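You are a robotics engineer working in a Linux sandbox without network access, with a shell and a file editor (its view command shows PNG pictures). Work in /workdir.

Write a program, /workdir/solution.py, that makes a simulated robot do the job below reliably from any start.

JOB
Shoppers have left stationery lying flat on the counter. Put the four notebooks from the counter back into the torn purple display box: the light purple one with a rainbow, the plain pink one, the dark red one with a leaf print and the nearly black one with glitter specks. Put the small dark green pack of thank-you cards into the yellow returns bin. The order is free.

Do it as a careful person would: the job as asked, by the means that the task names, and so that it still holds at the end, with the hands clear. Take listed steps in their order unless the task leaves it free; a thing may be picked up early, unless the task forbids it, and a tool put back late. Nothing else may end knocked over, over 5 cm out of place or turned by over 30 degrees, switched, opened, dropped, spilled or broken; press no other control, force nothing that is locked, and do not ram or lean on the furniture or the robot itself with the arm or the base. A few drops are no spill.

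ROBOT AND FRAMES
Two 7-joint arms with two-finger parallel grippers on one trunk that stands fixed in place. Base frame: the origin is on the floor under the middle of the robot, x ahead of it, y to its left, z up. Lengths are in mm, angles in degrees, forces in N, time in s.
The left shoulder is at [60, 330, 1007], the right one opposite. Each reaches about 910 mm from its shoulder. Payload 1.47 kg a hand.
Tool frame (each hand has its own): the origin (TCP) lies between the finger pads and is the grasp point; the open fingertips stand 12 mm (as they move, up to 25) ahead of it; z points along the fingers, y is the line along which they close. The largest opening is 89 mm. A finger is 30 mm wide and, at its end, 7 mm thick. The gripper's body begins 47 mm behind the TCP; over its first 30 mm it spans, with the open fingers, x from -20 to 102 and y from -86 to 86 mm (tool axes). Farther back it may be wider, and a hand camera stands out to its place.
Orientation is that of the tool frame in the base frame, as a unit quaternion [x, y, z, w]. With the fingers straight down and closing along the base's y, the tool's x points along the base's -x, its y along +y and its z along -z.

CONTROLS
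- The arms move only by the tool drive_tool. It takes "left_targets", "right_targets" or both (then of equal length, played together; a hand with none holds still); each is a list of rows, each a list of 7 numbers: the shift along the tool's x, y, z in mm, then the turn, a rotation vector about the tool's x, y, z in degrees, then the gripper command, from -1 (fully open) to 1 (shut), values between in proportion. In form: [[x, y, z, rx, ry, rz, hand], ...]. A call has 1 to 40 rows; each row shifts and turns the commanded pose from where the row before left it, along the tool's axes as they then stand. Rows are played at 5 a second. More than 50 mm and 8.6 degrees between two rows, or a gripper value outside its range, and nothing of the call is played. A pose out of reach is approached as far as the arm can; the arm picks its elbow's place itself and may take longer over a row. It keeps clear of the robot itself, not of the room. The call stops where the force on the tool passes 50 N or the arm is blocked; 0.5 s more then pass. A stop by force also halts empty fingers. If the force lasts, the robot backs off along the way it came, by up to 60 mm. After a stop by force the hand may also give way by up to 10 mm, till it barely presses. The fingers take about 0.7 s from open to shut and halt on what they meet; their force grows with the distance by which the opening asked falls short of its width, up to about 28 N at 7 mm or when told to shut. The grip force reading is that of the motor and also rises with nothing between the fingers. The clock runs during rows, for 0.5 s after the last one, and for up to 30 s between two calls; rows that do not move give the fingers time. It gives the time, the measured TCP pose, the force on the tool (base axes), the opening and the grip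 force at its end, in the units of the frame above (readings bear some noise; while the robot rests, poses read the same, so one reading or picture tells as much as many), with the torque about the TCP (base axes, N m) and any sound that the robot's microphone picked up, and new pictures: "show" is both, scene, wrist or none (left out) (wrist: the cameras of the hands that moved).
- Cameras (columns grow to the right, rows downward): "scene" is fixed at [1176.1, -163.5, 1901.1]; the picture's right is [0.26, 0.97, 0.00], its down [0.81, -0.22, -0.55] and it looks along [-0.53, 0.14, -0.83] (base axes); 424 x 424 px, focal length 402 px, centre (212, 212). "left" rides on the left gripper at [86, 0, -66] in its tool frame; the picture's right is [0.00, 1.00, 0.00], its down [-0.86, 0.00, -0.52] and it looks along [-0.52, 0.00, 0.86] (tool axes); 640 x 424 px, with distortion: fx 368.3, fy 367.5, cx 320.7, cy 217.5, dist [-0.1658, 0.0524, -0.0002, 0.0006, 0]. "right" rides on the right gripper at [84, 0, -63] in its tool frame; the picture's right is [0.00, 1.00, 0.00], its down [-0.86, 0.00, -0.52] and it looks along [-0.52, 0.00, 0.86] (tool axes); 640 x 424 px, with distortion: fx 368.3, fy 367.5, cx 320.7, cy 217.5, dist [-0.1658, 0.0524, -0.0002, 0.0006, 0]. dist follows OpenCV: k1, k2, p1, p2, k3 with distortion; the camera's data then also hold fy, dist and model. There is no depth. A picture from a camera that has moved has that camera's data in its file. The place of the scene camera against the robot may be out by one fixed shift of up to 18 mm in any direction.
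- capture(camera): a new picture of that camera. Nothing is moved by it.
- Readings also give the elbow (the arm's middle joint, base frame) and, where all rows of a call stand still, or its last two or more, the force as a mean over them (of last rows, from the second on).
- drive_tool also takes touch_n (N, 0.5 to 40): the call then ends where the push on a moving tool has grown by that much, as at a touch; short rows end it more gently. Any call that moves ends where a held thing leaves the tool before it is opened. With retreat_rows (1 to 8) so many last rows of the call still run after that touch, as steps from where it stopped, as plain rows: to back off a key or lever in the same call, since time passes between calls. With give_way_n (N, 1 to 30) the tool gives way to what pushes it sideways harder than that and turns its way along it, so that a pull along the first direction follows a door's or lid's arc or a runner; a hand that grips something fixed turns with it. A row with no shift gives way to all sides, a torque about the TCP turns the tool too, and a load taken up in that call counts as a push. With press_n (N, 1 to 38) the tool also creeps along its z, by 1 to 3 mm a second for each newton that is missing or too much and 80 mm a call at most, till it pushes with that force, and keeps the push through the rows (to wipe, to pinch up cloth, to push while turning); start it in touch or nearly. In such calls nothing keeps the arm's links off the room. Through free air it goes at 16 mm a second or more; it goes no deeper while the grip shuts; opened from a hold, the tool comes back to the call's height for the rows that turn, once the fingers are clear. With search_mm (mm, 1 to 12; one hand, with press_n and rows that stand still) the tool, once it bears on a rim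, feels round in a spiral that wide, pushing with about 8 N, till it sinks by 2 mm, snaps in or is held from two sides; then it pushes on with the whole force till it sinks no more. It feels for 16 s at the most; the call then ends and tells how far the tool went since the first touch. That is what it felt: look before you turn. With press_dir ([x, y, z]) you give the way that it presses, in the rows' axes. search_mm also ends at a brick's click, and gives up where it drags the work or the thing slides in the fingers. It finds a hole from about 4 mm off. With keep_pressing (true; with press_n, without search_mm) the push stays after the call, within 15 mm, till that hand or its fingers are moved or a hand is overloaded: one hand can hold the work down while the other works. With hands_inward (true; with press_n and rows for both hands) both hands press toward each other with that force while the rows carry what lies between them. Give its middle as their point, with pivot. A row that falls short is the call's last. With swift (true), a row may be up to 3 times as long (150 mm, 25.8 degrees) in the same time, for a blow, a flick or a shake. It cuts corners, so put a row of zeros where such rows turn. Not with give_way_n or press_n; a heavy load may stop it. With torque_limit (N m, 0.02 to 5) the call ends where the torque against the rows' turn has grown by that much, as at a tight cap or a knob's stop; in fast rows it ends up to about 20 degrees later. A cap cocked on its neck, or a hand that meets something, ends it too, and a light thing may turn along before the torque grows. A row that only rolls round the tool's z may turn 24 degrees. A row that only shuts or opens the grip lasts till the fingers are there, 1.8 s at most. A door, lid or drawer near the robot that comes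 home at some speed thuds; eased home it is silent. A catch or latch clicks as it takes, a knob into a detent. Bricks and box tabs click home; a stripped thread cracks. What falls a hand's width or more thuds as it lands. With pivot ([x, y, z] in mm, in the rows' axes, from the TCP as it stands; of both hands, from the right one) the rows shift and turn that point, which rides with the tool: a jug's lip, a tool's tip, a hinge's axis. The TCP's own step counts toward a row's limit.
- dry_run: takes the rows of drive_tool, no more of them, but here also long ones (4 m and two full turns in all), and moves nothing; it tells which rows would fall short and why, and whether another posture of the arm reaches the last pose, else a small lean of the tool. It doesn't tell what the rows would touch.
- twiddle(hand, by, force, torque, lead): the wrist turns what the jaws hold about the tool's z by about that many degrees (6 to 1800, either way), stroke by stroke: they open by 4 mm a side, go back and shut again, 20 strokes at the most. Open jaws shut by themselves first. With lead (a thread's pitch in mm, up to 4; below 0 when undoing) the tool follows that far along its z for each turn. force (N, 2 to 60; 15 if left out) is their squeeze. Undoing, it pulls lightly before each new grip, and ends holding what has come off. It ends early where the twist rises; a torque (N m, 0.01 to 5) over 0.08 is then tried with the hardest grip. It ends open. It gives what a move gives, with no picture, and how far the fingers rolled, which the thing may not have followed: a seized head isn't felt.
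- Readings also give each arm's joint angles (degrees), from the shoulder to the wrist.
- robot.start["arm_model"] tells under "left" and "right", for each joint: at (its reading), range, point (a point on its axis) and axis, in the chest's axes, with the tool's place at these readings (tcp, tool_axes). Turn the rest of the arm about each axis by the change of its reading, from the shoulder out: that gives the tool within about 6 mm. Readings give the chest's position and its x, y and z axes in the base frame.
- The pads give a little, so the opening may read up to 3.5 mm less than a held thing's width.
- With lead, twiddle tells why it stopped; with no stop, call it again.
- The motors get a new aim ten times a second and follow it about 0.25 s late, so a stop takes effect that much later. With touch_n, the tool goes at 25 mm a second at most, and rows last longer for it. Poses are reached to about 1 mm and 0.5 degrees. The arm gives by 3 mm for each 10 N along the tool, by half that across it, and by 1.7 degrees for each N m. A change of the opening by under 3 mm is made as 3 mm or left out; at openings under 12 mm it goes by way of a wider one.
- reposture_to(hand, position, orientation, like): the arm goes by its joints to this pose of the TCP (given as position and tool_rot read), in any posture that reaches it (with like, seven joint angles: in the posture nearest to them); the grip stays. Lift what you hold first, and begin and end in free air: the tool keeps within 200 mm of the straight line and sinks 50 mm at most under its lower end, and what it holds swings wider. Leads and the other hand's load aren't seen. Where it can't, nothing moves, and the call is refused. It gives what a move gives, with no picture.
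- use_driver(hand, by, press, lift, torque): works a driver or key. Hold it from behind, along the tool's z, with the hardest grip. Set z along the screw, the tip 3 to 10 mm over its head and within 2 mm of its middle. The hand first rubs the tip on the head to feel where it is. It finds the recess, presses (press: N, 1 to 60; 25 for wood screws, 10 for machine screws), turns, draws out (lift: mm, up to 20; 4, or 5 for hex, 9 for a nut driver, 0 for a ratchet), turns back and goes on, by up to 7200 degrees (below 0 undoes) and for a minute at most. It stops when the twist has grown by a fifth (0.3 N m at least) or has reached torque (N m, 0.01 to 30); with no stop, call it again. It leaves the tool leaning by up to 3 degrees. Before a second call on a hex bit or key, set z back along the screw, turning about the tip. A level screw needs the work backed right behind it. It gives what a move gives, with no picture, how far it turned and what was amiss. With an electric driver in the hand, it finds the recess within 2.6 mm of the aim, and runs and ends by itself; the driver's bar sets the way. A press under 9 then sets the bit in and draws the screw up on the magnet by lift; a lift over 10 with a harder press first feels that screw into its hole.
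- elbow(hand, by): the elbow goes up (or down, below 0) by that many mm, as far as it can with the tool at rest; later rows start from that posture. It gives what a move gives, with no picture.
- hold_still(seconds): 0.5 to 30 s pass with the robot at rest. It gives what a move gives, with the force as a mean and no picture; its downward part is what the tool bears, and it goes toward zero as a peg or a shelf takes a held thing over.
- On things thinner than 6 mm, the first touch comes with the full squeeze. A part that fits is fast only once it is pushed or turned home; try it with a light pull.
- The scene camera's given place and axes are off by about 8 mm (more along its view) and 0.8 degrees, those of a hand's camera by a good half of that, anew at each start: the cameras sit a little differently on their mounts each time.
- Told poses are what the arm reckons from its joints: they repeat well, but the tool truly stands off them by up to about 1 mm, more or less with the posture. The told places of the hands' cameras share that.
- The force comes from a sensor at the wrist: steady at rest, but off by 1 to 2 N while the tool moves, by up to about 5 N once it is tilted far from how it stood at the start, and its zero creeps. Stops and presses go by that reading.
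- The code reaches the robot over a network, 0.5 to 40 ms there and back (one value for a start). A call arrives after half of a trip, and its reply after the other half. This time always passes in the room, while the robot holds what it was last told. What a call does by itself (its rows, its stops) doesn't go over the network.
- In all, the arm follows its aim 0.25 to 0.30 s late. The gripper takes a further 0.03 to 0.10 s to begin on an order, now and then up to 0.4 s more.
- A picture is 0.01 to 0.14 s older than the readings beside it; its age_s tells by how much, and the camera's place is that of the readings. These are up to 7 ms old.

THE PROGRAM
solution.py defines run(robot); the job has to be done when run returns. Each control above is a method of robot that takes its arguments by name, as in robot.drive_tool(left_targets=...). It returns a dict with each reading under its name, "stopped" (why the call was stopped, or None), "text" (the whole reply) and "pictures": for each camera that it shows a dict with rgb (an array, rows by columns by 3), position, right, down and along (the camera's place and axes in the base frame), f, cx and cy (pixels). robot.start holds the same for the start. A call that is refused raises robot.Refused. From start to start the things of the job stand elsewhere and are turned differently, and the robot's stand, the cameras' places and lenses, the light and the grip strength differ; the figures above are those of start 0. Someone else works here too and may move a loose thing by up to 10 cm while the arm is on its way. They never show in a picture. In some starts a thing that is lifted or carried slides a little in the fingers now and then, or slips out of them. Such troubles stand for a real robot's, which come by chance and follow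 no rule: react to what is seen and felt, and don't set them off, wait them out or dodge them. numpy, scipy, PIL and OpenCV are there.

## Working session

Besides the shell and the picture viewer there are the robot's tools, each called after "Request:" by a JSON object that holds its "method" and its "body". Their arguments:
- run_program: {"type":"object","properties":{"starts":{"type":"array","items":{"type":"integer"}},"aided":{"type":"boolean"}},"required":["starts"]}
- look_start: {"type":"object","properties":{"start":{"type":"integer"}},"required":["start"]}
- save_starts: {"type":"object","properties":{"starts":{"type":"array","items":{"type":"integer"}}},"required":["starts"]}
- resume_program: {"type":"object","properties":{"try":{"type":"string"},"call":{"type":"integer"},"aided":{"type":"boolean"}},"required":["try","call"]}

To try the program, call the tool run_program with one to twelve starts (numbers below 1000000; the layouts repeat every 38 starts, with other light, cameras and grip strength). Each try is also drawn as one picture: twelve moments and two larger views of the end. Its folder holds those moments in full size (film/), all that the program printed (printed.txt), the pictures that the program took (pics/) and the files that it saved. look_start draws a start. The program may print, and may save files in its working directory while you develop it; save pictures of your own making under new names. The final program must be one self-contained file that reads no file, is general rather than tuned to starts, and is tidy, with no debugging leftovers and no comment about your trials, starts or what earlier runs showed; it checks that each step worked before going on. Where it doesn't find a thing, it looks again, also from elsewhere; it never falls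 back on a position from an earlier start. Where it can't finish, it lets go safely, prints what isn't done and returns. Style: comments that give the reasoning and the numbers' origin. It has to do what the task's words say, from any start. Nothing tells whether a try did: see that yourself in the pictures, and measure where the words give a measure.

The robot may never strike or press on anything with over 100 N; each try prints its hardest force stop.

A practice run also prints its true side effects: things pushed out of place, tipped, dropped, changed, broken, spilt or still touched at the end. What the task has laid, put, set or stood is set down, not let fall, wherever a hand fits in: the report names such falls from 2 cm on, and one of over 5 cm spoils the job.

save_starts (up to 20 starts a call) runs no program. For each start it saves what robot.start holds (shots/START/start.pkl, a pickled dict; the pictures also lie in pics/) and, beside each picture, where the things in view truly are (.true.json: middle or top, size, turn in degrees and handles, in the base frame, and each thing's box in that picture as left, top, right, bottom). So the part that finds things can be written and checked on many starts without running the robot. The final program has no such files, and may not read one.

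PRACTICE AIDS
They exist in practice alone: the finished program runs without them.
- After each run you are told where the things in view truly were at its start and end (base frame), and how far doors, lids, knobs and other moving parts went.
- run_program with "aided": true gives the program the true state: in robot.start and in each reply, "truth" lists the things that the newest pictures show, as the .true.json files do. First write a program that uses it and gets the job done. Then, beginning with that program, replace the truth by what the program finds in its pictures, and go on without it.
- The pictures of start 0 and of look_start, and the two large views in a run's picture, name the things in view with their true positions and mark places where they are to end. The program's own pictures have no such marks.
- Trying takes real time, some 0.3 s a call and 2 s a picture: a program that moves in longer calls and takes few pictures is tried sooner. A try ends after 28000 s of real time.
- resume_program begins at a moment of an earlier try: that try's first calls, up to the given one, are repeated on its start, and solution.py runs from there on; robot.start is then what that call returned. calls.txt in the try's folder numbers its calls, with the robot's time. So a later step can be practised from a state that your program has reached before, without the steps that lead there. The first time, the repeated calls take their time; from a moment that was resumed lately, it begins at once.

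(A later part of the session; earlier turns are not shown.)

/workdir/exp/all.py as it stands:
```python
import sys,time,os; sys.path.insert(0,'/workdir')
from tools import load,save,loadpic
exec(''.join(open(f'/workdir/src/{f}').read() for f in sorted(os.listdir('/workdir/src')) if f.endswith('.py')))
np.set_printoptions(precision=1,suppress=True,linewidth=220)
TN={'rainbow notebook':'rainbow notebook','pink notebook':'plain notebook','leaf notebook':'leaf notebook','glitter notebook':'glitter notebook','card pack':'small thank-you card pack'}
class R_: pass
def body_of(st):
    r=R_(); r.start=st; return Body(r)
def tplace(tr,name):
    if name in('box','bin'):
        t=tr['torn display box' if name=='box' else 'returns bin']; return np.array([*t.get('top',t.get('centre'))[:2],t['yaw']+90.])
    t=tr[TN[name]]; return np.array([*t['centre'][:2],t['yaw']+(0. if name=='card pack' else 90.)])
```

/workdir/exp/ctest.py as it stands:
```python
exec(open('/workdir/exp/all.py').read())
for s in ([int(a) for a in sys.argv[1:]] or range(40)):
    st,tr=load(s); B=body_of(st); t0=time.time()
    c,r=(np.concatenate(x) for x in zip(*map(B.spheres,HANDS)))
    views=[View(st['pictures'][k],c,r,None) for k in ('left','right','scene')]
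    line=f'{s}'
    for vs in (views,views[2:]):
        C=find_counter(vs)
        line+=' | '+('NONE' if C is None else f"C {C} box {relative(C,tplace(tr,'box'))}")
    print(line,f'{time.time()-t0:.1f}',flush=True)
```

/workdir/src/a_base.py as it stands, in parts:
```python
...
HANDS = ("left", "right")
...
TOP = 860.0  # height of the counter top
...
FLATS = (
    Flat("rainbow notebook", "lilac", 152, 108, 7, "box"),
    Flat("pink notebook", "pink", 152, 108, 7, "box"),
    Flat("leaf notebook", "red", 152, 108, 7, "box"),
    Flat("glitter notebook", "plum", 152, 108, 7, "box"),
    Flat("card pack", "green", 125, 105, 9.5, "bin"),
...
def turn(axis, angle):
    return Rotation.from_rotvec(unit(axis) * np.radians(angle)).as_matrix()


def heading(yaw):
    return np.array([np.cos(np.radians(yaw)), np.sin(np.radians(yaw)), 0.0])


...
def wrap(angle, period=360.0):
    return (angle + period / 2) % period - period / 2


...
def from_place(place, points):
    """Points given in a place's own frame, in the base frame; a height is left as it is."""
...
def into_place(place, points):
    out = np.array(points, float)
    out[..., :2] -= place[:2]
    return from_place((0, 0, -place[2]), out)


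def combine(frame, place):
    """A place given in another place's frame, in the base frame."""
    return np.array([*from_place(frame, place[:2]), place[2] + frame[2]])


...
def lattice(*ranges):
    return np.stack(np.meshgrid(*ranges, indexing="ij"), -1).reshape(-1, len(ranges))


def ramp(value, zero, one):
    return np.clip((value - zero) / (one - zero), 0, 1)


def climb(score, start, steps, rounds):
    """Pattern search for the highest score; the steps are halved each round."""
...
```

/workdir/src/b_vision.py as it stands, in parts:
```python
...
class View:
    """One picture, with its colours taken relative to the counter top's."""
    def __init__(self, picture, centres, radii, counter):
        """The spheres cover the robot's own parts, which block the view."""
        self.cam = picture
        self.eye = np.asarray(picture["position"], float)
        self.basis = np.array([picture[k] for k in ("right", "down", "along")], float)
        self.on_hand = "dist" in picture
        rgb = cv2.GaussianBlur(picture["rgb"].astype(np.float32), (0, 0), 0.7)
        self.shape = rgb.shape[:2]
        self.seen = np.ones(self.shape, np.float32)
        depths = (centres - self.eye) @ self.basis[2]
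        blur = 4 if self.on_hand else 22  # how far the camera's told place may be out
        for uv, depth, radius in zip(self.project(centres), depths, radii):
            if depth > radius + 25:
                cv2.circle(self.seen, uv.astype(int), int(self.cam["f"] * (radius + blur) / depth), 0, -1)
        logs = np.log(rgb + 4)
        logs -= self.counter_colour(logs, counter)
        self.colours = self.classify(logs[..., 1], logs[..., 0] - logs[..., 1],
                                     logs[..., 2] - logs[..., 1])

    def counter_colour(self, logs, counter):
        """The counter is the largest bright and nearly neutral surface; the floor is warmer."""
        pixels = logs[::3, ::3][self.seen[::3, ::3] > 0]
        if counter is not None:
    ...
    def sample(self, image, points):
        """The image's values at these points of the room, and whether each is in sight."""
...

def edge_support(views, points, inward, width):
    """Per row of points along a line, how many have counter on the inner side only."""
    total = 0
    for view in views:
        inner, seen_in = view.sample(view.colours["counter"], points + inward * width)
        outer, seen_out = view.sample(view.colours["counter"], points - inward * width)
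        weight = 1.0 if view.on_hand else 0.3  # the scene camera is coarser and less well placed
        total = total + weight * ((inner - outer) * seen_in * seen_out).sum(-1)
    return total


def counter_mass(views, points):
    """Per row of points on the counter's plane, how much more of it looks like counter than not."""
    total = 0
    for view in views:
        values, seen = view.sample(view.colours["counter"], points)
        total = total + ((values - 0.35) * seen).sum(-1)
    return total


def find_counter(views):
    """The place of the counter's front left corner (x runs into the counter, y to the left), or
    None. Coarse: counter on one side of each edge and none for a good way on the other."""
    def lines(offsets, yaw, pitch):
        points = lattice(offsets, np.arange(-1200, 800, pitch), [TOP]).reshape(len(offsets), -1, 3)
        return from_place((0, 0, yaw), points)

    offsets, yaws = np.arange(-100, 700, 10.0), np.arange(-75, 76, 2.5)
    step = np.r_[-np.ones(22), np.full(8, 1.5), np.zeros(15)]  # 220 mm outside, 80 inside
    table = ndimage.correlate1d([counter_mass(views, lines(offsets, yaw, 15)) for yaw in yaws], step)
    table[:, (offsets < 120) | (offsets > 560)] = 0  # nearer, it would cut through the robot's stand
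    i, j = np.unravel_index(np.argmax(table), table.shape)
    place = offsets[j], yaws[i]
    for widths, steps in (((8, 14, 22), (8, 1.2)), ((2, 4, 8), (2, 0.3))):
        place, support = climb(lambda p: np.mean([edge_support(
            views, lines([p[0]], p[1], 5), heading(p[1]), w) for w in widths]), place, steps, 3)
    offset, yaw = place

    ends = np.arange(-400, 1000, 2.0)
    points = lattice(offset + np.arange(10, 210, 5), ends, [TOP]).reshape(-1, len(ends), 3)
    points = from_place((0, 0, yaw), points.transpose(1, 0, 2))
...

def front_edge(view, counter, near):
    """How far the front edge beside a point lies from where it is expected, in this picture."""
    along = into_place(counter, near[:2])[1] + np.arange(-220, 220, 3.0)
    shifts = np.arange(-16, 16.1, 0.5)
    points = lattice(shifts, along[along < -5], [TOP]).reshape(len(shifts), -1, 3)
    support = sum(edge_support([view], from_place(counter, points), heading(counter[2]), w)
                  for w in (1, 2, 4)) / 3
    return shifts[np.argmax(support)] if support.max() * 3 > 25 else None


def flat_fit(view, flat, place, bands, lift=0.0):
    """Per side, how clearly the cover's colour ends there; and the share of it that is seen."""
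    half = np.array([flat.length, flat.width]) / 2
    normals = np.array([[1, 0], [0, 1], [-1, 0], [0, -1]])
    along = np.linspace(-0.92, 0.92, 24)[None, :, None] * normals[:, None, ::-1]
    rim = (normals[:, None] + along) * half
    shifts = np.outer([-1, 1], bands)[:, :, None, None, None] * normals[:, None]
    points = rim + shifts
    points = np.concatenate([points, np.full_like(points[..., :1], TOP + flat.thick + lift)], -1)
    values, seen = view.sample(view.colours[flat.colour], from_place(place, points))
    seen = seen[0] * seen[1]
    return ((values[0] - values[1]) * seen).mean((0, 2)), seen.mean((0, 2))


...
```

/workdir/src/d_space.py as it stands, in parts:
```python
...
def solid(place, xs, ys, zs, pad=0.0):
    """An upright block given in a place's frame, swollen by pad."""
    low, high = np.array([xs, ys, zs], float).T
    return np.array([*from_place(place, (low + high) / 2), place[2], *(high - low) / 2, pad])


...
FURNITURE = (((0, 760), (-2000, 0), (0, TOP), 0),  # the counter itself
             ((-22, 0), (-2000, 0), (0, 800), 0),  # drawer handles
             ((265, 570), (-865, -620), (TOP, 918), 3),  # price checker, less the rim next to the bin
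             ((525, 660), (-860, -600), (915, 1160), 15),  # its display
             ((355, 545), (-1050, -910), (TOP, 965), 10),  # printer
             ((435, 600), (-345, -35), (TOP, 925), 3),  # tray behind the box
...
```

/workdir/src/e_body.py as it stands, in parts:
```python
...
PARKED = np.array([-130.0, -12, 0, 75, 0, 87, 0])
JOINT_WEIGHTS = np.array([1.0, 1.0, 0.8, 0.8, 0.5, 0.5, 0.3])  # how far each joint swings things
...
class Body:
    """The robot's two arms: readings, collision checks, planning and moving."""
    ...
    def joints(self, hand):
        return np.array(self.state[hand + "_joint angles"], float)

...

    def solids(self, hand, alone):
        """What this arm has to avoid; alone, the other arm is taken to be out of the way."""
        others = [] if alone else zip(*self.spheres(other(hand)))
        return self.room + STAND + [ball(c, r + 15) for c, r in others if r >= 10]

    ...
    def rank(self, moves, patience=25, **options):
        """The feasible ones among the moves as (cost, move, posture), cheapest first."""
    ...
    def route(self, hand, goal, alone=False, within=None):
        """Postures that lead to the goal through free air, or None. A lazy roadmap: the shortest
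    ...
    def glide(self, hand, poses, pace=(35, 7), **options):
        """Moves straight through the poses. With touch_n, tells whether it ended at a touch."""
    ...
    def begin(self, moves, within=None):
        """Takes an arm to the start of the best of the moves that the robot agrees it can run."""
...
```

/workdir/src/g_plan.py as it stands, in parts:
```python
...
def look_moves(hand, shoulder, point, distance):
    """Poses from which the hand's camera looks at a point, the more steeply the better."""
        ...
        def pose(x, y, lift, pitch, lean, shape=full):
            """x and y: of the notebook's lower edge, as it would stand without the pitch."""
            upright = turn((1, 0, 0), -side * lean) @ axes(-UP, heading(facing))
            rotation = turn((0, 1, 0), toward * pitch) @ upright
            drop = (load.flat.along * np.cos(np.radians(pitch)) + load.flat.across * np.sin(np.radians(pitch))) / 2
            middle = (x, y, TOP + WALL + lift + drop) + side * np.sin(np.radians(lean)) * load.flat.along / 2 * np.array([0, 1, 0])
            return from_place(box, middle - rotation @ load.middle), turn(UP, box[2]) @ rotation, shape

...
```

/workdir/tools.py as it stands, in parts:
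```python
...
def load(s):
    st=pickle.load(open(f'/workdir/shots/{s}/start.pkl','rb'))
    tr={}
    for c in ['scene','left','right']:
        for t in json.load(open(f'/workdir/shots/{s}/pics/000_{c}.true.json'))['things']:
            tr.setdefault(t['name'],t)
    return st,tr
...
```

View /workdir/tmp/a.png

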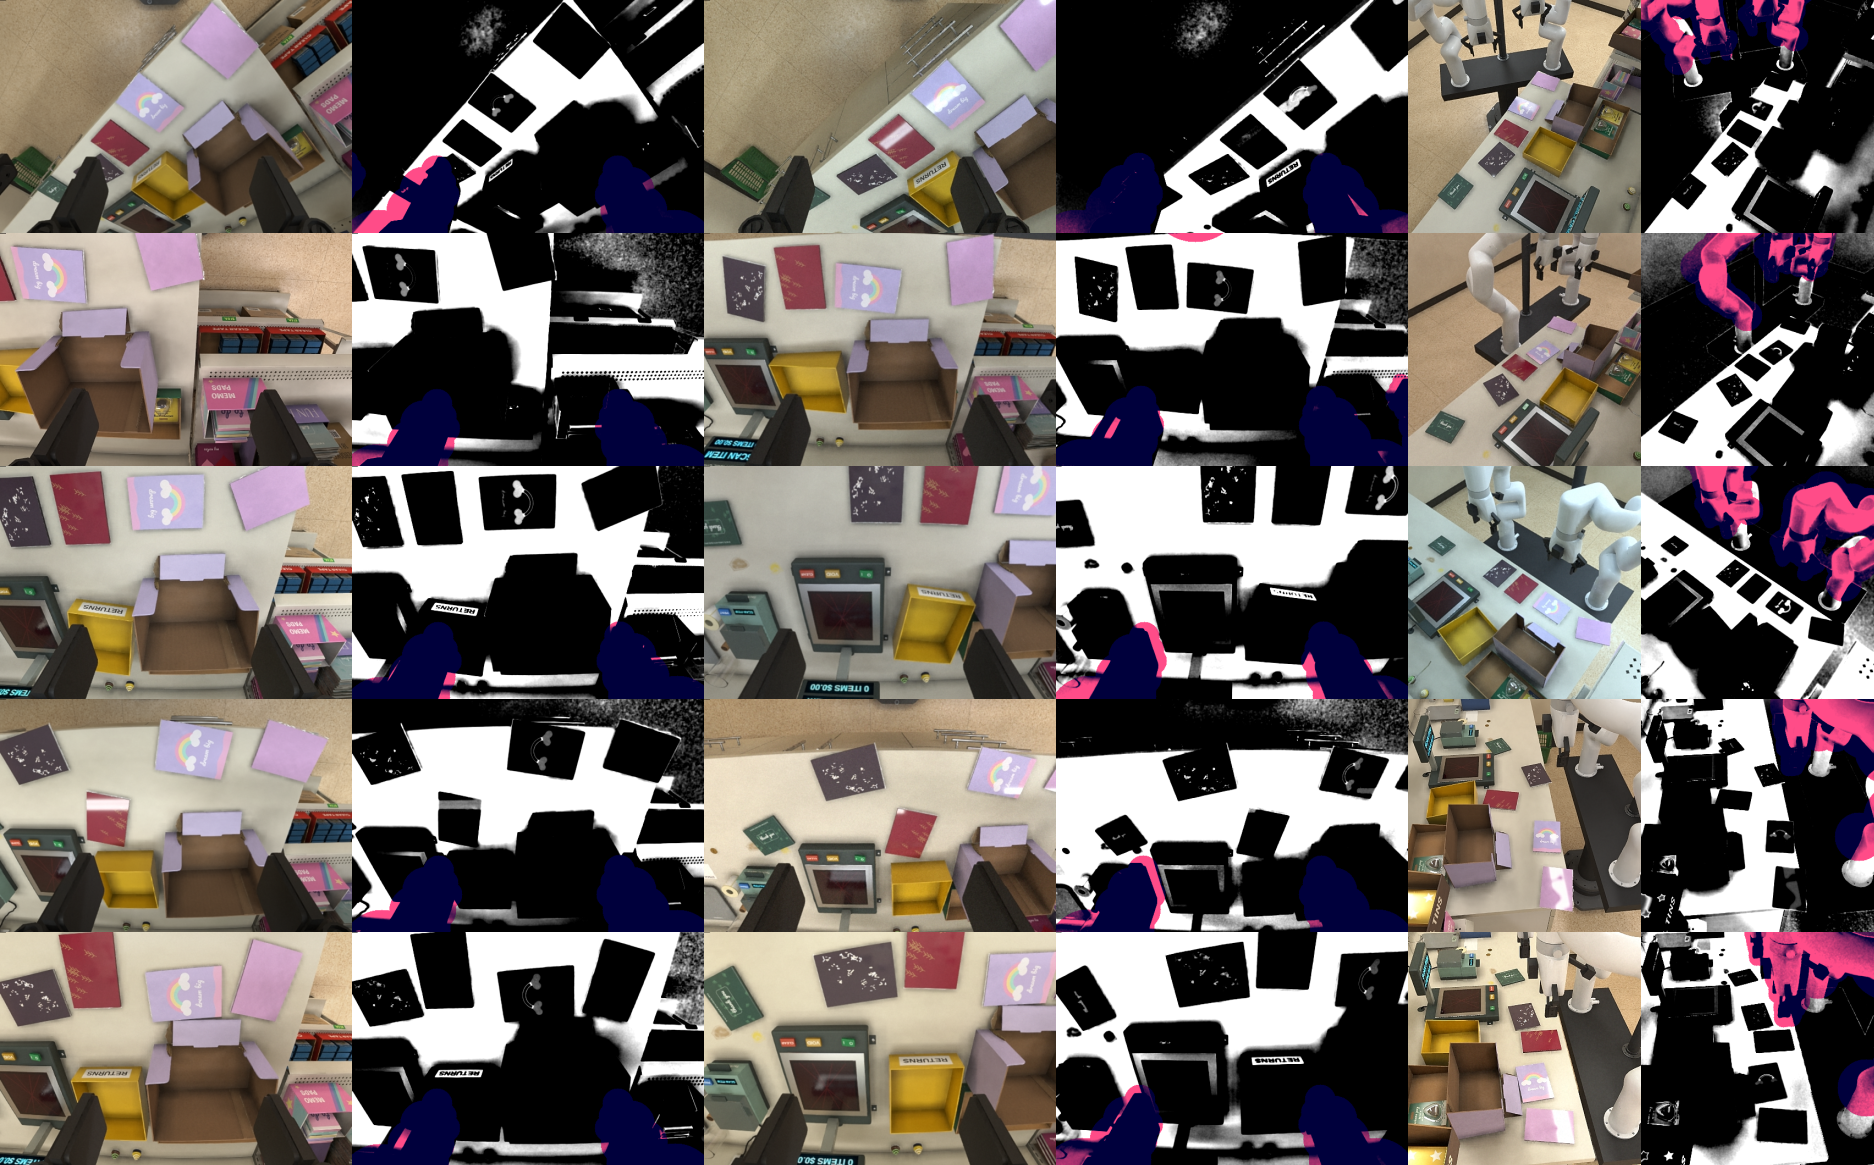

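```bash
cd /workdir && python3 - <<'EOF'
p='/workdir/src/b_vision.py'; s=open(p).read()
i=s.index("def counter_mass"); j=s.index("def front_edge")
s=s[:i]+'''def counter_share(views, points):
    """For points on the counter's plane: 1 where all cameras that see them show counter."""
    values, seen = np.moveaxis([view.sample(view.colours["counter"], points) for view in views], 1, 0)
    return ramp((values * seen).sum(0) / np.maximum(seen.sum(0), 0.5), 0.55, 0.9)


def find_counter(views):
    """The place of the counter's front left corner (x runs into the counter, y to the left), or
    None. Each edge is first taken as the tightest line with next to no counter beyond it, and
    then drawn to where the colour changes."""
    def lines(offsets, yaw, pitch):
        points = lattice(offsets, np.arange(-1200, 800, pitch), [TOP]).reshape(len(offsets), -1, 3)
        return from_place((0, 0, yaw), points)

    def bound(masses, count):
        """Per line, the counter just inside it (at higher indices) against that outside."""
        weights = np.r_[np.full(count, -1.6), 0, np.linspace(1, 0, count)]
        return ndimage.correlate1d(masses, weights, mode="constant")

    offsets, yaws = np.arange(-100, 800, 10.0), np.arange(-75, 76, 2.5)
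    table = bound([counter_share(views, lines(offsets, yaw, 15)).sum(1) for yaw in yaws], 22)
    table[:, offsets < 120] = 0  # nearer, it would cut through the robot's stand
    i, j = np.unravel_index(np.argmax(table), table.shape)
    place = offsets[j], yaws[i]
    for widths, steps in (((8, 14, 22), (8, 1.2)), ((2, 4, 8), (2, 0.3))):
        place, support = climb(lambda p: np.mean([edge_support(
            views, lines([p[0]], p[1], 5), heading(p[1]), w) for w in widths]), place, steps, 3)
    offset, yaw = place

    ends = np.arange(1100, -500, -2.0)
    points = lattice(offset + np.arange(10, 260, 5), ends, [TOP]).reshape(-1, len(ends), 3)
    points = from_place((0, 0, yaw), points.transpose(1, 0, 2))
    masses = counter_share(views, points[:, :30]).mean(1)  # deeper in, white shelves show beside it
    end = ends[np.argmax(np.cumsum((masses - 0.06)[::-1])[::-1])]
    side = np.mean([edge_support(views, points, heading(yaw - 90), w) for w in (3, 7, 14)], 0)
    side[(ends < end - 30) | (ends > end + 140)] = 0  # a thing may hide the corner
    if support * 5 < 30 or side.max() * 5 < 10:  # mm of each edge seen
        return None
    return np.array([*from_place((0, 0, yaw), (offset, ends[np.argmax(side)])), yaw])


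'''+s[j:]
open(p,'w').write(s)
p='/workdir/src/e_body.py'; s=open(p).read()
s=s.replace('''    def solids(self, hand, alone):''','''    def view(self, picture, counter):
        columns = lattice([60], [-330, 330], np.arange(760, 1000, 45))
        centres, radii = zip(*map(self.spheres, HANDS), (columns, np.full(len(columns), 62)))
        return View(picture, np.concatenate(centres), np.concatenate(radii), counter)

    def solids(self, hand, alone):''')
open(p,'w').write(s)
p='/workdir/exp/ctest.py'; s=open(p).read()
s=s.replace("View(st['pictures'][k],c,r,None)","B.view(st['pictures'][k],None)")
open(p,'w').write(s)
EOF
OMP_NUM_THREADS=1 python3 exp/ctest.py
```

```text
0 | C [289.2  91.2  45. ] box [342.6 -99.7   0. ] | C [265.9 106.5  44.4] box [ 349.6 -123.3    0.6] 0.2
1 | C [ 173.1 -129.3    0.9] box [ 336.2 -116.    -0.9] | C [ 188. -142.    0.] box [323. -98.   0.] 0.2
2 | C [119.3 177.4  45.3] box [ 283.2 -242.7  183.7] | C [130.4 190.9  44.7] box [ 268.3 -241.5  184.3] 0.2
3 | NONE | NONE 0.2
4 | C [273.9 444.4   0.1] box [ 320.9 -151.8    3.9] | C [262.1 445.7  -0.1] box [ 333.1 -152.2    4.1] 0.2
5 | C [170.7  45.1  -0.3] box [ 341.5 -233.3    0.3] | C [170.7  47.1  -0.3] box [ 341.5 -235.3    0.3] 0.2
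6 | NONE | NONE 0.2
7 | C [265.6 435.7  -0.1] box [ 345.7 -225.2    0.1] | C [279.8 459.7  -0.9] box [ 335.1 -244.4    0.9] 0.2
8 | C [166.9 485.8   0.6] box [ 391.7 -229.9   -0.6] | C [166.9 483.8   0.6] box [ 391.7 -227.9   -0.6] 0.2
9 | C [310.9 529.2   0.2] box [ 349.  -270.6   -0.2] | NONE 0.2
10 | C [269. 586.   0.] box [ 342. -276.    0.] | C [250.3 546.7   0.6] box [ 358.2 -240.4   -0.6] 0.2
11 | C [260.9 545.5   0.7] box [ 347.  -240.    -0.7] | C [261.5 534.6  -0.8] box [ 352.4 -220.     0.8] 0.2
12 | C [212.8 576.6  -0.4] box [ 310.4 -179.6   -9.6] | C [212.8 578.6  -0.4] box [ 310.4 -181.6   -9.6] 0.2
13 | C [191.4 190.4  44.9] box [ 342.3 -238.1    0.1] | C [210.3 155.1  44.8] box [ 354.1 -199.3    0.2] 0.2
14 | NONE | NONE 0.2
15 | C [-165.7  776.6   38. ] box [ 238.3 -883.6    7. ] | NONE 0.2
16 | C [164.2  39.1  -0.3] box [ 286.1 -227.5  173.3] | C [113.1  74.6   0.3] box [ 334.5 -266.3  172.7] 0.2
17 | C [169.8 218.   44.6] box [ 338.2 -221.2    0.4] | C [181.  229.1  45. ] box [ 320.9 -223.5    0. ] 0.2
18 | NONE | NONE 0.2
19 | NONE | C [227.  579.8   0.4] box [ 332.3 -222.4   -0.4] 0.2
20 | C [218.4 482.3   0.1] box [ 342.3 -222.7   -0.1] | C [240.7 475.4  -0.1] box [ 320.8 -214.5    0.1] 0.2
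21 | C [171.8  30.9   0.3] box [ 338.  -222.7   -0.3] | C [187.7  45.   -0.3] box [ 324.5 -233.3    0.3] 0.2
22 | C [-131.2  911.7   34.5] box [ 179.1 -909.5   10.5] | C [-90.7 947.6  32. ] box [ 165.2 -909.8   13. ] 0.2
23 | C [126.6 115.3  45. ] box [ 340.2 -231.7    0. ] | C [122.8 111.2  44.9] box [ 346.1 -231.     0.1] 0.2
24 | C [269.3 540.4   0.1] box [ 341.4 -230.8   -0.1] | C [241.9 568.2   1. ] box [ 364.7 -264.4   -1. ] 0.2
25 | C [171.8 129.4  45. ] box [ 347.7 -209.7    0. ] | C [129.2 120.4  44.9] box [ 384.5 -233.     0.1] 0.2
26 | C [259.  425.3  -0.6] box [ 333.  -187.8   -6.4] | C [258.1 451.7  -0.5] box [ 333.8 -214.6   -6.5] 0.2
27 | C [272.5 520.9  -0.2] box [ 339.3 -209.6    0.2] | C [234.2 548.1   1. ] box [ 372.7 -244.4   -1. ] 0.2
28 | C [124.6 177.5  44.8] box [ 305.3 -224.   181.2] | C [112.4 169.   45. ] box [ 319.3 -227.4  181. ] 0.3
29 | C [131.  181.4  44.4] box [ 342.9 -221.6    0.6] | C [122.3 212.3  44.9] box [ 325.2 -252.8    0.1] 0.2
30 | C [173.2  39.1   0.4] box [ 336.2 -231.3   -0.4] | C [187.1  49.5  -0.1] box [ 324.5 -238.7    0.1] 0.2
31 | C [127.8 174.6  45.3] box [ 346.4 -224.4   -0.3] | NONE 0.2
32 | NONE | C [264.7 542.9  -1.1] box [ 289.  -237.3  173.1] 0.2
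33 | C [320.5 480.    0. ] box [ 297.5 -138.   181. ] | C [305.3 516.    0.7] box [ 310.4 -178.1  180.2] 0.2
34 | C [202.  172.9  45.3] box [ 344.7 -220.2   -0.3] | C [197.8 171.5  45.3] box [ 348.7 -222.2   -0.3] 0.2
35 | C [131.5 106.1  45. ] box [ 343.2 -221.7    0. ] | C [147.9 100.7  44.6] box [ 337.1 -203.7    0.4] 0.2
36 | C [149.  153.   45.2] box [ 346.3 -243.9   -0.2] | NONE 0.2
37 | NONE | C [224.8 484.9   6.2] box [ 310.1 -259.6   -6.2] 0.2
38 | NONE | NONE 0.2
39 | C [167.  -12.4  -0.1] box [ 344.6 -226.7    0.1] | C [ 181.5 -120.7   -0.2] box [ 329.9 -118.     0.2] 0.2
```

```bash
cd /workdir && python3 - <<'EOF'
p='/workdir/src/b_vision.py'; s=open(p).read()
i=s.index("def edge_support"); j=s.index("def flat_fit")
s=s[:i]+'''def edge_support(views, points, inward, width):
    """Per row of points along a line, how many have counter on the inner side and, on the outer
    side, neither counter nor a thing that lies on it."""
    total = 0
    for view in views:
        inner, seen_in = view.sample(view.colours["counter"], points + inward * width)
        outer, seen_out = view.sample(view.colours["top"], points - inward * width)
        weight = 1.0 if view.on_hand else 0.2  # the scene camera is coarser and less well placed
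        total = total + weight * (inner * (1 - outer) * seen_in * seen_out).sum(-1)
    return total


def counter_share(views, points):
    """For points on the counter's plane: 1 where the cameras that see them show counter."""
    values, seen = np.moveaxis([view.sample(view.colours["counter"], points) for view in views], 1, 0)
    return ramp((values * seen).sum(0) / np.maximum(seen.sum(0), 0.5), 0.5, 0.85)


def find_front(views):
    """A place on the counter's front edge, with x into the counter and y to the left, or None.
    First the tightest line with next to no counter before it, then where the colour changes."""
    def lines(offsets, yaw, pitch):
        points = lattice(offsets, np.arange(-1200, 800, pitch), [TOP]).reshape(len(offsets), -1, 3)
        return from_place((0, 0, yaw), points)

    offsets, yaws = np.arange(-100, 700, 10.0), np.arange(-75, 76, 2.5)
    masses = [counter_share(views, lines(offsets, yaw, 15)).sum(1) for yaw in yaws]
    table = ndimage.correlate1d(masses, np.r_[np.full(22, -1.6), 0, np.linspace(1, 0, 22)])
    table[:, (offsets < 120) | (offsets > 480)] = 0  # inside the robot's stand, or out of its reach
    i, j = np.unravel_index(np.argmax(table), table.shape)
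    line = offsets[j], yaws[i]
    for widths, steps in (((8, 14, 22), (8, 1.2)), ((2, 4, 8), (2, 0.3))):
        line, support = climb(lambda p: np.mean([edge_support(
            views, lines([p[0]], p[1], 5), heading(p[1]), w) for w in widths]), line, steps, 3)
    return combine((0, 0, line[1]), (line[0], 0, 0)) if support * 5 > 150 else None  # mm seen


def find_corner(views, front):
    """The counter's frame: the place of its front left corner, or None."""
    ends = np.arange(-500, 1100, 2.0)
    points = lattice(np.arange(5, 200, 5), ends, [TOP]).reshape(-1, len(ends), 3)
    points = from_place(front, points.transpose(1, 0, 2))
    support = np.mean([edge_support(views, points, heading(front[2] - 90), w) for w in (3, 7, 14)], 0)
    beyond = ndimage.correlate1d(counter_share(views, points[:, :30]).mean(1),
                                 np.r_[np.zeros(141), np.full(120, 1 / 120)], mode="constant")
    support *= ramp(beyond, 0.3, 0.1)  # no more counter from 20 to 260 mm on
    return combine(front, (0, ends[np.argmax(support)], 0)) if support.max() * 5 > 30 else None


def front_edge(view, counter, near):
    """How far the front edge beside a point lies from where it is expected, in this picture."""
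    along = into_place(counter, near[:2])[1] + np.arange(-220, 220, 3.0)
    shifts = np.arange(-20, 20.1, 0.5)
    points = lattice(shifts, along[along < -5], [TOP]).reshape(len(shifts), -1, 3)
    support = np.mean([edge_support([view], from_place(counter, points), heading(counter[2]), w)
                       for w in (1, 2, 4)], 0)
    return shifts[np.argmax(support)] if support.max() * 3 > 30 else None  # mm seen


'''+s[j:]
s=s.replace('''                                     logs[..., 2] - logs[..., 1])

''','''                                     logs[..., 2] - logs[..., 1])
        self.colours["top"] = np.max([self.colours[name] for name in
                                      ("counter", *(flat.colour for flat in FLATS))], 0)

''',1)
open(p,'w').write(s)
EOF
cat > exp/survey_exp.py <<'EOF'
def run(robot):
    import pickle
    np.set_printoptions(precision=1,suppress=True,linewidth=200)
    B=Body(robot); log=[]; truth={}
    def note(rep):
        for t in rep.get('truth',[]) or []: truth.setdefault(t['name'],t)
    def snap(c):
        rep=robot.capture(camera=c); note(rep); pic=rep['pictures'][c]
        log.append((c,{k:v for k,v in B.state.items() if k not in('pictures','text','truth')},pic))
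    note(robot.start)
    for h in HANDS:
        p,R=B.pose(h); print(h,p,B.joints(h))
        try: B.glide(h,[(np.array([p[0]-50,p[1],p[2]]),turn((0,1,0),24)@R)])
        except Trouble as t: print('trouble',t)
        print(h,B.pose(h)[0],B.joints(h))
    for h in HANDS: snap(h)
    def tp(n):
        t=truth[n]; return np.array([*t.get('top',t.get('centre'))[:2],t['yaw']+90.])
    box,bin_=tp('torn display box'),tp('returns bin')
    yaw=np.round(wrap(box[2],180)/45)*45; rev=abs(wrap(box[2]-yaw))>90
    C=combine((box[0],box[1],yaw),(-295 if rev else -346,220,0))
    B.room=[solid(C,*f) for f in FURNITURE]+[solid(C,(0,760),(-2000,0),(TOP,TOP+190))]
    for point,d in ((from_place(C,(170,-170,TOP)),430),(np.array([*box[:2],TOP+40]),380),(np.array([*bin_[:2],TOP+40]),380),(from_place(C,(120,-800,TOP)),430)):
        try:
            m=B.begin([m for h in HANDS for m in look_moves(h,B.arms[h].shoulder,point,d)]); snap(m.hand)
            print(m.hand,m.cost,B.state['clock'],B.joints(m.hand))
        except Trouble as t: print('trouble',t)
    snap('scene')
    pickle.dump((robot.start,log,truth),open('survey.pkl','wb'))
EOF
cat src/a_base.py src/b_vision.py src/c_kin.py src/d_space.py src/e_body.py src/f_lane.py src/g_plan.py exp/survey_exp.py > solution.py; python3 -m pyflakes solution.py 2>&1 | head
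```

```text
python3.13: No module named pyflakes
```

Request:
{"method": "run_program", "body": {"starts": [0,1,3], "aided": true}}

```text
start 0: the program ran to its end; ended at 42 s after 28 calls; force stops 0; side effects: none; picture: runs/007_start0/film.png
truly, at the start (base frame, mm): rainbow notebook middle [469.0, 19.0, 863.0], turned 139.0 degrees; torn display box top [602.0, 263.0, 863.0], turned -45.0 degrees; plain notebook middle [305.0, 194.0, 863.0], turned -38.0 degrees; leaf notebook middle [608.0, -85.0, 863.0], turned -45.0 degrees; glitter notebook middle [733.0, -184.0, 863.0], turned 36.0 degrees; small thank-you card pack middle [839.0, -391.0, 865.0], turned 132.0 degrees; returns bin middle [764.0, 71.0, 902.0], turned -45.0 degrees
truly, at the end (base frame, mm): rainbow notebook middle [469.0, 19.0, 863.0], turned 139.0 degrees; torn display box top [602.0, 263.0, 863.0], turned -45.0 degrees; plain notebook middle [305.0, 194.0, 863.0], turned -38.0 degrees; leaf notebook middle [608.0, -85.0, 863.0], turned -45.0 degrees; glitter notebook middle [733.0, -184.0, 863.0], turned 36.0 degrees; small thank-you card pack middle [839.0, -391.0, 865.0], turned 132.0 degrees; returns bin middle [764.0, 71.0, 902.0], turned -45.0 degrees; price checker switch middle [862.0, -75.0, 899.0], turned to 12.0 degrees (shut -12.0, open 12.0); void key middle [916.0, -130.0, 898.0], slid to -0.0 (shut 0.0, open 3.0); clear key middle [959.0, -173.0, 898.0], slid to -0.0 (shut 0.0, open 3.0); rose bath fizzer pouch middle [-75.0, 923.0, 1077.0], turned 9.0 degrees
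truly, parts that move: torn box flap turns from 88 (shut) to 0 (open) degrees: -0 at the start, -0 to -0 on the way, -0 at the end; price checker switch turns from -12 (shut) to 12 (open) degrees: 12 at the start, 12 to 12 on the way, 12 at the end; void key slides from 0 (shut) to 3 (open) mm: -0 at the start, -0 to -0 on the way, -0 at the end; clear key slides from 0 (shut) to 3 (open) mm: -0 at the start, -0 to -0 on the way, -0 at the end
left [ 307.7   89.4 1282.8] [  40.1  -10.3    3.2   73.2    0.7  117.1 -136.5]
left [ 258.7   89.7 1283.3] [  37.4   -1.4   -1.1   63.6   19.8  135.8 -131.8]
right [ 364.1 -144.3 1218.9] [  64.2  -18.2  -24.    91.1   -7.6  105.5 -140.7]
right [ 313.9 -144.4 1219.3] [  62.4   -7.6  -31.8   80.9   10.3  125.8 -143.9]
right 0.0 14.9 [ 61.7  14.7 -26.6  72.1  33.9  79.8 -62.7]
trouble the right arm took another posture
trouble the left arm took another posture
right 60.0 42.0 [-105.6  -55.6   79.4   90.2   47.9   52.1   29.7]

start 1: the program ran to its end; ended at 16 s after 10 calls; force stops 0; side effects: none; picture: runs/007_start1/film.png
truly, at the start (base frame, mm): rainbow notebook middle [297.0, -330.0, 863.0], turned -7.0 degrees; torn display box top [511.0, -240.0, 863.0], turned -90.0 degrees; plain notebook middle [249.0, -79.0, 863.0], turned -77.0 degrees; leaf notebook middle [270.0, -490.0, 863.0], turned -90.0 degrees; glitter notebook middle [293.0, -649.0, 863.0], turned 74.0 degrees; small thank-you card pack middle [250.0, -931.0, 865.0], turned 18.0 degrees; returns bin middle [565.0, -502.0, 902.0], turned 3.0 degrees; pencil tin tray middle [637.0, 158.0, 1225.0], turned -90.0 degrees; torn box flap middle [405.0, -248.0, 870.0], turned to -0.0 degrees (shut 88.0, open 0.0); torn display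 box middle [510.0, -240.0, 944.0], turned -90.0 degrees; memo pad middle [610.0, 75.0, 926.0], turned -90.0 degrees; memo pad middle [623.0, 71.0, 926.0], turned -90.0 degrees
truly, at the end (base frame, mm): rainbow notebook middle [297.0, -330.0, 863.0], turned -7.0 degrees; torn display box top [511.0, -240.0, 863.0], turned -90.0 degrees; plain notebook middle [249.0, -79.0, 863.0], turned -77.0 degrees; leaf notebook middle [270.0, -490.0, 863.0], turned -90.0 degrees; glitter notebook middle [293.0, -649.0, 863.0], turned 74.0 degrees; small thank-you card pack middle [250.0, -931.0, 865.0], turned 18.0 degrees; returns bin middle [565.0, -502.0, 902.0], turned 3.0 degrees
truly, parts that move: torn box flap turns from 88 (shut) to 0 (open) degrees: -0 at the start, -0 to -0 on the way, -0 at the end
left [ 314.4  -62.5 1219.1] [  54.7    6.8    2.7   66.2   -0.4  106.9 -122.7]
left [ 264.6  -63.1 1219.4] [  48.5   14.6    2.7   56.8   21.3  122.3 -119.5]
right [ 261.4 -292.7 1294.9] [  73.   -39.3  -21.9   85.7  -17.9  130.  -135.9]
right [ 211.9 -292.2 1294.9] [  72.3  -31.4  -32.3   79.3    1.4  144.9 -132.6]
trouble the right arm has no way back
trouble the right arm has no way back
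trouble the right arm has no way back
trouble no arm has a way to do this step

start 3: the program ran to its end; ended at 19 s after 21 calls; force stops 0; side effects: none; picture: runs/007_start3/film.png
truly, at the start (base frame, mm): rainbow notebook middle [310.0, 195.0, 863.0], turned 1.0 degrees; torn display box top [561.0, 260.0, 863.0], turned -90.0 degrees; plain notebook middle [285.0, 416.0, 863.0], turned 26.0 degrees; leaf notebook middle [320.0, 10.0, 863.0], turned -90.0 degrees; glitter notebook middle [320.0, -140.0, 863.0], turned -90.0 degrees; small thank-you card pack middle [391.0, -533.0, 865.0], turned -89.0 degrees; returns bin middle [666.0, 8.0, 902.0], turned -99.0 degrees; price checker switch middle [506.0, -163.0, 899.0], turned to 12.0 degrees (shut -12.0, open 12.0); void key middle [506.0, -240.0, 898.0], slid to -0.0 (shut 0.0, open 3.0); torn box flap middle [455.0, 252.0, 870.0], turned to -0.0 degrees (shut 88.0, open 0.0); torn display box middle [560.0, 260.0, 944.0], turned -90.0 degrees; clear key middle [506.0, -300.0, 898.0], slid to -0.0 (shut 0.0, open 3.0)
truly, at the end (base frame, mm): rainbow notebook middle [310.0, 195.0, 863.0], turned 1.0 degrees; torn display box top [561.0, 260.0, 863.0], turned -90.0 degrees; plain notebook middle [285.0, 416.0, 863.0], turned 26.0 degrees; leaf notebook middle [320.0, 10.0, 863.0], turned -90.0 degrees; glitter notebook middle [320.0, -140.0, 863.0], turned -90.0 degrees; small thank-you card pack middle [391.0, -533.0, 865.0], turned -89.0 degrees; returns bin middle [666.0, 8.0, 902.0], turned -99.0 degrees; clear key middle [506.0, -300.0, 898.0], slid to -0.0 (shut 0.0, open 3.0); void key middle [506.0, -240.0, 898.0], slid to -0.0 (shut 0.0, open 3.0); price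 checker switch middle [506.0, -163.0, 899.0], turned to 12.0 degrees (shut -12.0, open 12.0)
truly, parts that move: price checker switch turns from -12 (shut) to 12 (open) degrees: 12 at the start, 12 to 12 on the way, 12 at the end; void key slides from 0 (shut) to 3 (open) mm: -0 at the start, -0 to -0 on the way, -0 at the end; torn box flap turns from 88 (shut) to 0 (open) degrees: -0 at the start, -0 to -0 on the way, -0 at the end; clear key slides from 0 (shut) to 3 (open) mm: -0 at the start, -0 to -0 on the way, -0 at the end; print key slides from 0 (shut) to 3 (open) mm: -0 at the start, -0 to -0 on the way, -0 at the end
left [ 329.8  212.6 1240.6] [  57.9  -27.8  -20.2   94.3  -10.   111.6 -143.8]
left [ 280.2  212.3 1240.7] [  57.9  -17.7  -28.3   85.     5.4  131.  -144.9]
right [ 369.6 -130.3 1247. ] [  50.2  -11.3  -13.8   81.1   -2.9  109.8 -144.4]
right [ 320.  -131.  1247.8] [  46.6   -0.6  -19.3   69.    14.4  131.9 -144.9]
left 0.0 12.2 [ 29.3 -26.1 -38.5 103.2  15.  102.5 -96.4]
left 0.0 13.9 [ 24.6 -14.3 -26.9 104.   19.6  71.7 -59. ]
left 0.0 16.0 [30.4 12.  -2.7 79.2  0.4 58.2  0. ]
left 0.0 18.6 [ 39.3  20.   37.2  70.4 -16.1  62.8   8.1]
```

```bash
cd /workdir && ls runs/007_start0 && cat runs/007_start0/calls.txt && python3 - <<'EOF'
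import pickle,numpy as np
st,log,tr=pickle.load(open('/workdir/runs/007_start0/survey.pkl','rb'))
for c,s,p in log: print(c,s['left_joint angles'],s['right_joint angles'])
EOF
```

```text
calls.txt
film
film.png
pics
printed.txt
solution.py
survey.pkl
1 1.5 s drive_tool
2 2.9 s drive_tool
3 2.9 s capture
4 2.9 s capture
5 5.5 s reposture_to
6 7.3 s reposture_to
7 9.4 s reposture_to
8 10.6 s reposture_to
9 11.9 s reposture_to
10 13.4 s reposture_to
11 14.9 s reposture_to
12 14.9 s dry_run
13 14.9 s capture
14 17.4 s reposture_to
15 18.9 s reposture_to
16 21.1 s reposture_to
17 22.8 s reposture_to
18 24.9 s reposture_to
19 26.2 s reposture_to
20 33.3 s reposture_to
21 35.0 s reposture_to
22 36.9 s reposture_to
23 38.1 s reposture_to
24 39.6 s reposture_to
25 42.0 s reposture_to
26 42.0 s dry_run
27 42.0 s capture
28 42.0 s capture
left [37.4, -1.4, -1.1, 63.6, 19.8, 135.8, -131.7] [62.4, -7.6, -31.8, 80.9, 10.3, 125.8, -143.9]
right [37.4, -1.4, -1.1, 63.6, 19.8, 135.8, -131.7] [62.4, -7.6, -31.8, 80.9, 10.3, 125.8, -143.9]
right [-124.7, -12.1, -4.1, 74.9, -1.4, 87.2, 0.9] [61.7, 14.7, -26.6, 72.1, 33.9, 79.8, -62.7]
right [-124.7, -12.1, -3.9, 74.8, -1.3, 87.4, 0.9] [-105.6, -55.6, 79.4, 90.2, 47.9, 52.1, 29.7]
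scene [-124.7, -12.1, -3.9, 74.8, -1.3, 87.4, 0.9] [-105.6, -55.6, 79.4, 90.2, 47.9, 52.1, 29.7]
```

View /workdir/runs/007_start0/film.png

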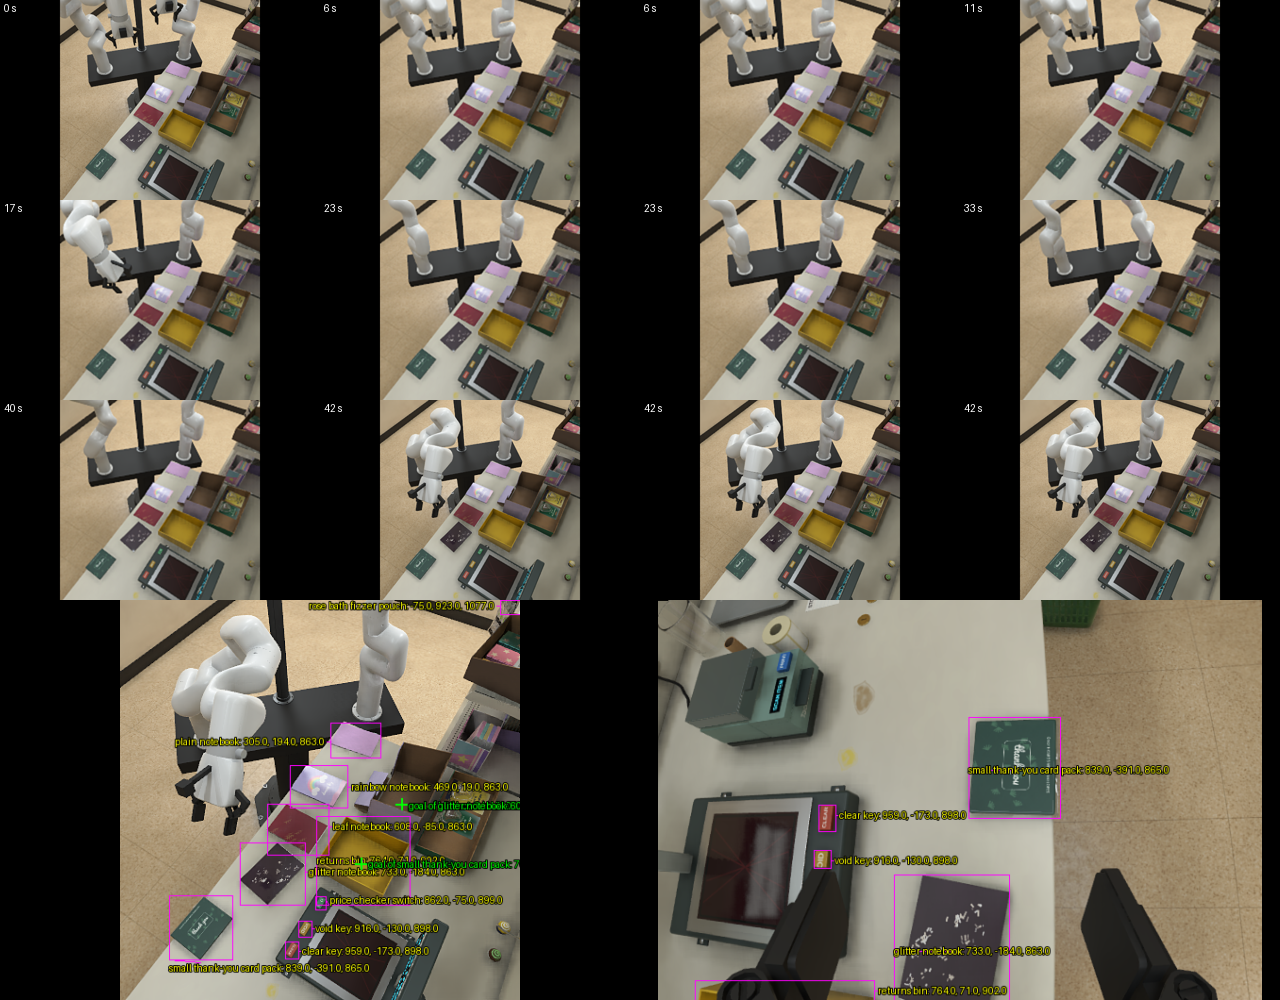

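```bash
cd /workdir && cat > exp/hop_exp.py <<'EOF'
def run(robot):
    np.set_printoptions(precision=0,suppress=True,linewidth=200)
    B=Body(robot)
    C=np.array([315.,480,0]); B.room=[solid(C,*f) for f in FURNITURE]+[solid(C,(0,760),(-2000,0),(TOP,TOP+190))]
    def follow(hand,postures):
        for goal in postures:
            start = B.joints(hand)
            span = abs((goal - start) * np.maximum(JOINT_WEIGHTS, 0.6)).max()
            for q in np.linspace(start, goal, int(span / 45) + 2)[1:] if span > 1 else ():
                (position,), (rotation,) = B.arms[hand].pose(q); t=B.state['clock']; q0=B.joints(hand)
                try: B.state = robot.reposture_to(hand=hand, position=position.tolist(), like=q.tolist(), orientation=Rotation.from_matrix(rotation).as_quat().tolist())
                except robot.Refused as e: print('REFUSED',q0,q,e); return
                d=B.joints(hand)-q
                print(hand[0],q,'miss',d,'hop %.0f'%abs(B.joints(hand)-q0).max(),'%.1fs'%(B.state['clock']-t),'!!!!' if abs(d).max()>12 else '', B.state['stopped'] or '')
                if abs(d).max()>12: print(B.state['text'][-300:]); return
    follow('left',B.route('left',PARKED))
    rng=np.random.default_rng(1); h='right'
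    for i in range(16):
        if i%4==3: q=PARKED
        else:
            point=np.array([rng.uniform(300,700),rng.uniform(-700,100),TOP])
            ms=list(look_moves(h,B.arms[h].shoulder,point,380)); ms=[ms[k] for k in rng.choice(len(ms),4)]
            f=B.rank(ms)
            if not f: continue
            q=f[0][2]
        r=B.route(h,q); print('goal',q,None if r is None else len(r))
        if r: follow(h,r)
EOF
cat src/a_base.py src/b_vision.py src/c_kin.py src/d_space.py src/e_body.py src/f_lane.py src/g_plan.py exp/hop_exp.py > solution.py
```

```text
(no output)
```

Request:
{"method": "run_program", "body": {"starts": [9], "aided": true}}

```text
start 9: the program ran to its end; ended at 84 s after 44 calls; force stops 0; side effects: none; picture: runs/008_start9/film.png
truly, at the start (base frame, mm): rainbow notebook middle [372.0, 198.0, 863.0], turned 171.0 degrees; torn display box top [661.0, 260.0, 863.0], turned -90.0 degrees; plain notebook middle [370.0, 420.0, 863.0], turned -12.0 degrees; leaf notebook middle [553.0, -23.0, 863.0], turned 77.0 degrees; glitter notebook middle [374.0, -179.0, 863.0], turned 13.0 degrees; small thank-you card pack middle [557.0, -434.0, 865.0], turned 114.0 degrees; returns bin middle [758.0, 15.0, 902.0], turned 92.0 degrees; torn box flap middle [555.0, 252.0, 870.0], turned to -0.0 degrees (shut 88.0, open 0.0)
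truly, at the end (base frame, mm): rainbow notebook middle [372.0, 198.0, 863.0], turned 171.0 degrees; torn display box top [661.0, 260.0, 863.0], turned -90.0 degrees; plain notebook middle [370.0, 420.0, 863.0], turned -12.0 degrees; leaf notebook middle [553.0, -23.0, 863.0], turned 77.0 degrees; glitter notebook middle [374.0, -179.0, 863.0], turned 13.0 degrees; small thank-you card pack middle [557.0, -434.0, 865.0], turned 114.0 degrees; returns bin middle [758.0, 15.0, 902.0], turned 92.0 degrees
truly, parts that move: torn box flap turns from 88 (shut) to 0 (open) degrees: -0 at the start, -0 to -0 on the way, -0 at the end; price checker switch turns from -12 (shut) to 12 (open) degrees: 12 at the start, 12 to 12 on the way, 12 at the end; void key slides from 0 (shut) to 3 (open) mm: -0 at the start, -0 to -0 on the way, -0 at the end; clear key slides from 0 (shut) to 3 (open) mm: -0 at the start, -0 to -0 on the way, -0 at the end; print key slides from 0 (shut) to 3 (open) mm: -0 at the start, -0 to -0 on the way, -0 at the end; label printer lid turns from 0 (shut) to 110 (open) degrees: -0 at the start, -0 to -0 on the way, -0 at the end
ight_grip_force: 0.1
right_joint angles: [-41.5, -46.3, 28.6, 126.3, -4.1, 55.1, 54.1]
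right_elbow: [-57.9, -192.1, 1243.0]
chest position: [-0.1, -0.0, 1007.1]
chest axes: [[1.0, 0.0, -0.0001], [0.0, 1.0, 0.0], [0.0001, 0.0, 1.0]]
goal [-130.  -12.    0.   75.    0.   87.    0.] 1
r [-86. -29.  14. 101.  -2.  71.  27.] miss [ 0. -0. -0.  0. -0. -0.  0.] hop 44 1.7s  
r [-130.  -12.    0.   75.    0.   87.    0.] miss [ 5. -0. -4.  0. -1. -0.  1.] hop 40 1.7s  
goal [ -73.  -34.   61.  118.   77.   70. -104.] 1
r [-99. -23.  29.  97.  38.  79. -52.] miss [ 6.  1. -3.  0. -2. -1.  2.] hop 51 1.7s  
r [ -73.  -34.   61.  118.   77.   70. -104.] miss [ 4.  3. -1.  0. -3. -4.  1.] hop 53 1.8s  
goal [ -14.  -50.   28.  141.   68.   81. -107.] 1
r [ -42.  -40.   44.  130.   71.   74. -105.] miss [-3. -1.  1. -0.  2.  2. -1.] hop 24 2.0s  
r [ -14.  -50.   28.  141.   68.   81. -107.] miss [-2. -1.  1.  0.  1.  1. -1.] hop 28 1.3s  
goal [ -41.   16.   69.   62.    8.  114. -134.] 1
r [ -29.  -18.   49.  102.   38.   98. -121.] miss [ 1.  0. -1.  0. -0. -0.  0.] hop 39 1.5s  
r [ -41.   16.   69.   62.    8.  114. -134.] miss [ 1. -0. -1. -0.  0.  0. -0.] hop 40 2.3s  
goal [-130.  -12.    0.   75.    0.   87.    0.] 1
r [-85.   2.  34.  69.   4. 100. -67.] miss [ 10.  -0. -11.  -0.   1.   0.  -0.] hop 67 2.1s  
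r [-130.  -12.    0.   75.    0.   87.    0.] miss [ 5.  0. -4. -0. -2.  0.  1.] hop 68 2.8s  
goal [-78. -48.  14. 107.  48. 130. -98.] 1
r [-101.  -30.    5.   91.   23.  109.  -48.] miss [ 6.  0. -2.  0. -2. -1.  2.] hop 47 1.7s  
r [-78. -48.  14. 107.  48. 130. -98.] miss [ 7.  1. -1.  0. -2. -3.  3.] hop 48 2.5s  
goal [-28. -58.  46. 143.  75.  47. -51.] 1
r [-50. -53.  29. 125.  61.  87. -73.] miss [ 4.  2. -1.  0. -2. -3.  2.] hop 43 1.6s  
r [-28. -58.  46. 143.  75.  47. -51.] miss [ 3.  2. -1.  0. -2. -3.  1.] hop 40 1.5s  
goal [-24. -44.  31. 121.  -3.  79. 136.] 1
r [-25. -52.  41. 136.  48.  56.  12.] miss [ 2.  1. -1.  0. -2. -2.  1.] hop 63 1.9s  
r [-25. -48.  36. 128.  23.  67.  74.] miss [-1. -0.  0. -0.  1.  0. -1.] hop 60 2.7s  
r [-24. -44.  31. 121.  -3.  79. 136.] miss [-1. -0.  0. -0.  1.  0. -0.] hop 62 2.0s  
goal [-130.  -12.    0.   75.    0.   87.    0.] 1
r [-60. -34.  21. 105.  -1.  82.  90.] miss [ 1.  0. -1. -0. -1.  0.  0.] hop 45 1.6s  
r [-95. -23.  11.  90.  -1.  84.  45.] miss [-2. -0.  1. -0.  1.  0. -1.] hop 47 1.6s  
r [-130.  -12.    0.   75.    0.   87.    0.] miss [ 5. -0. -4.  0. -1.  0.  0.] hop 44 1.6s
```

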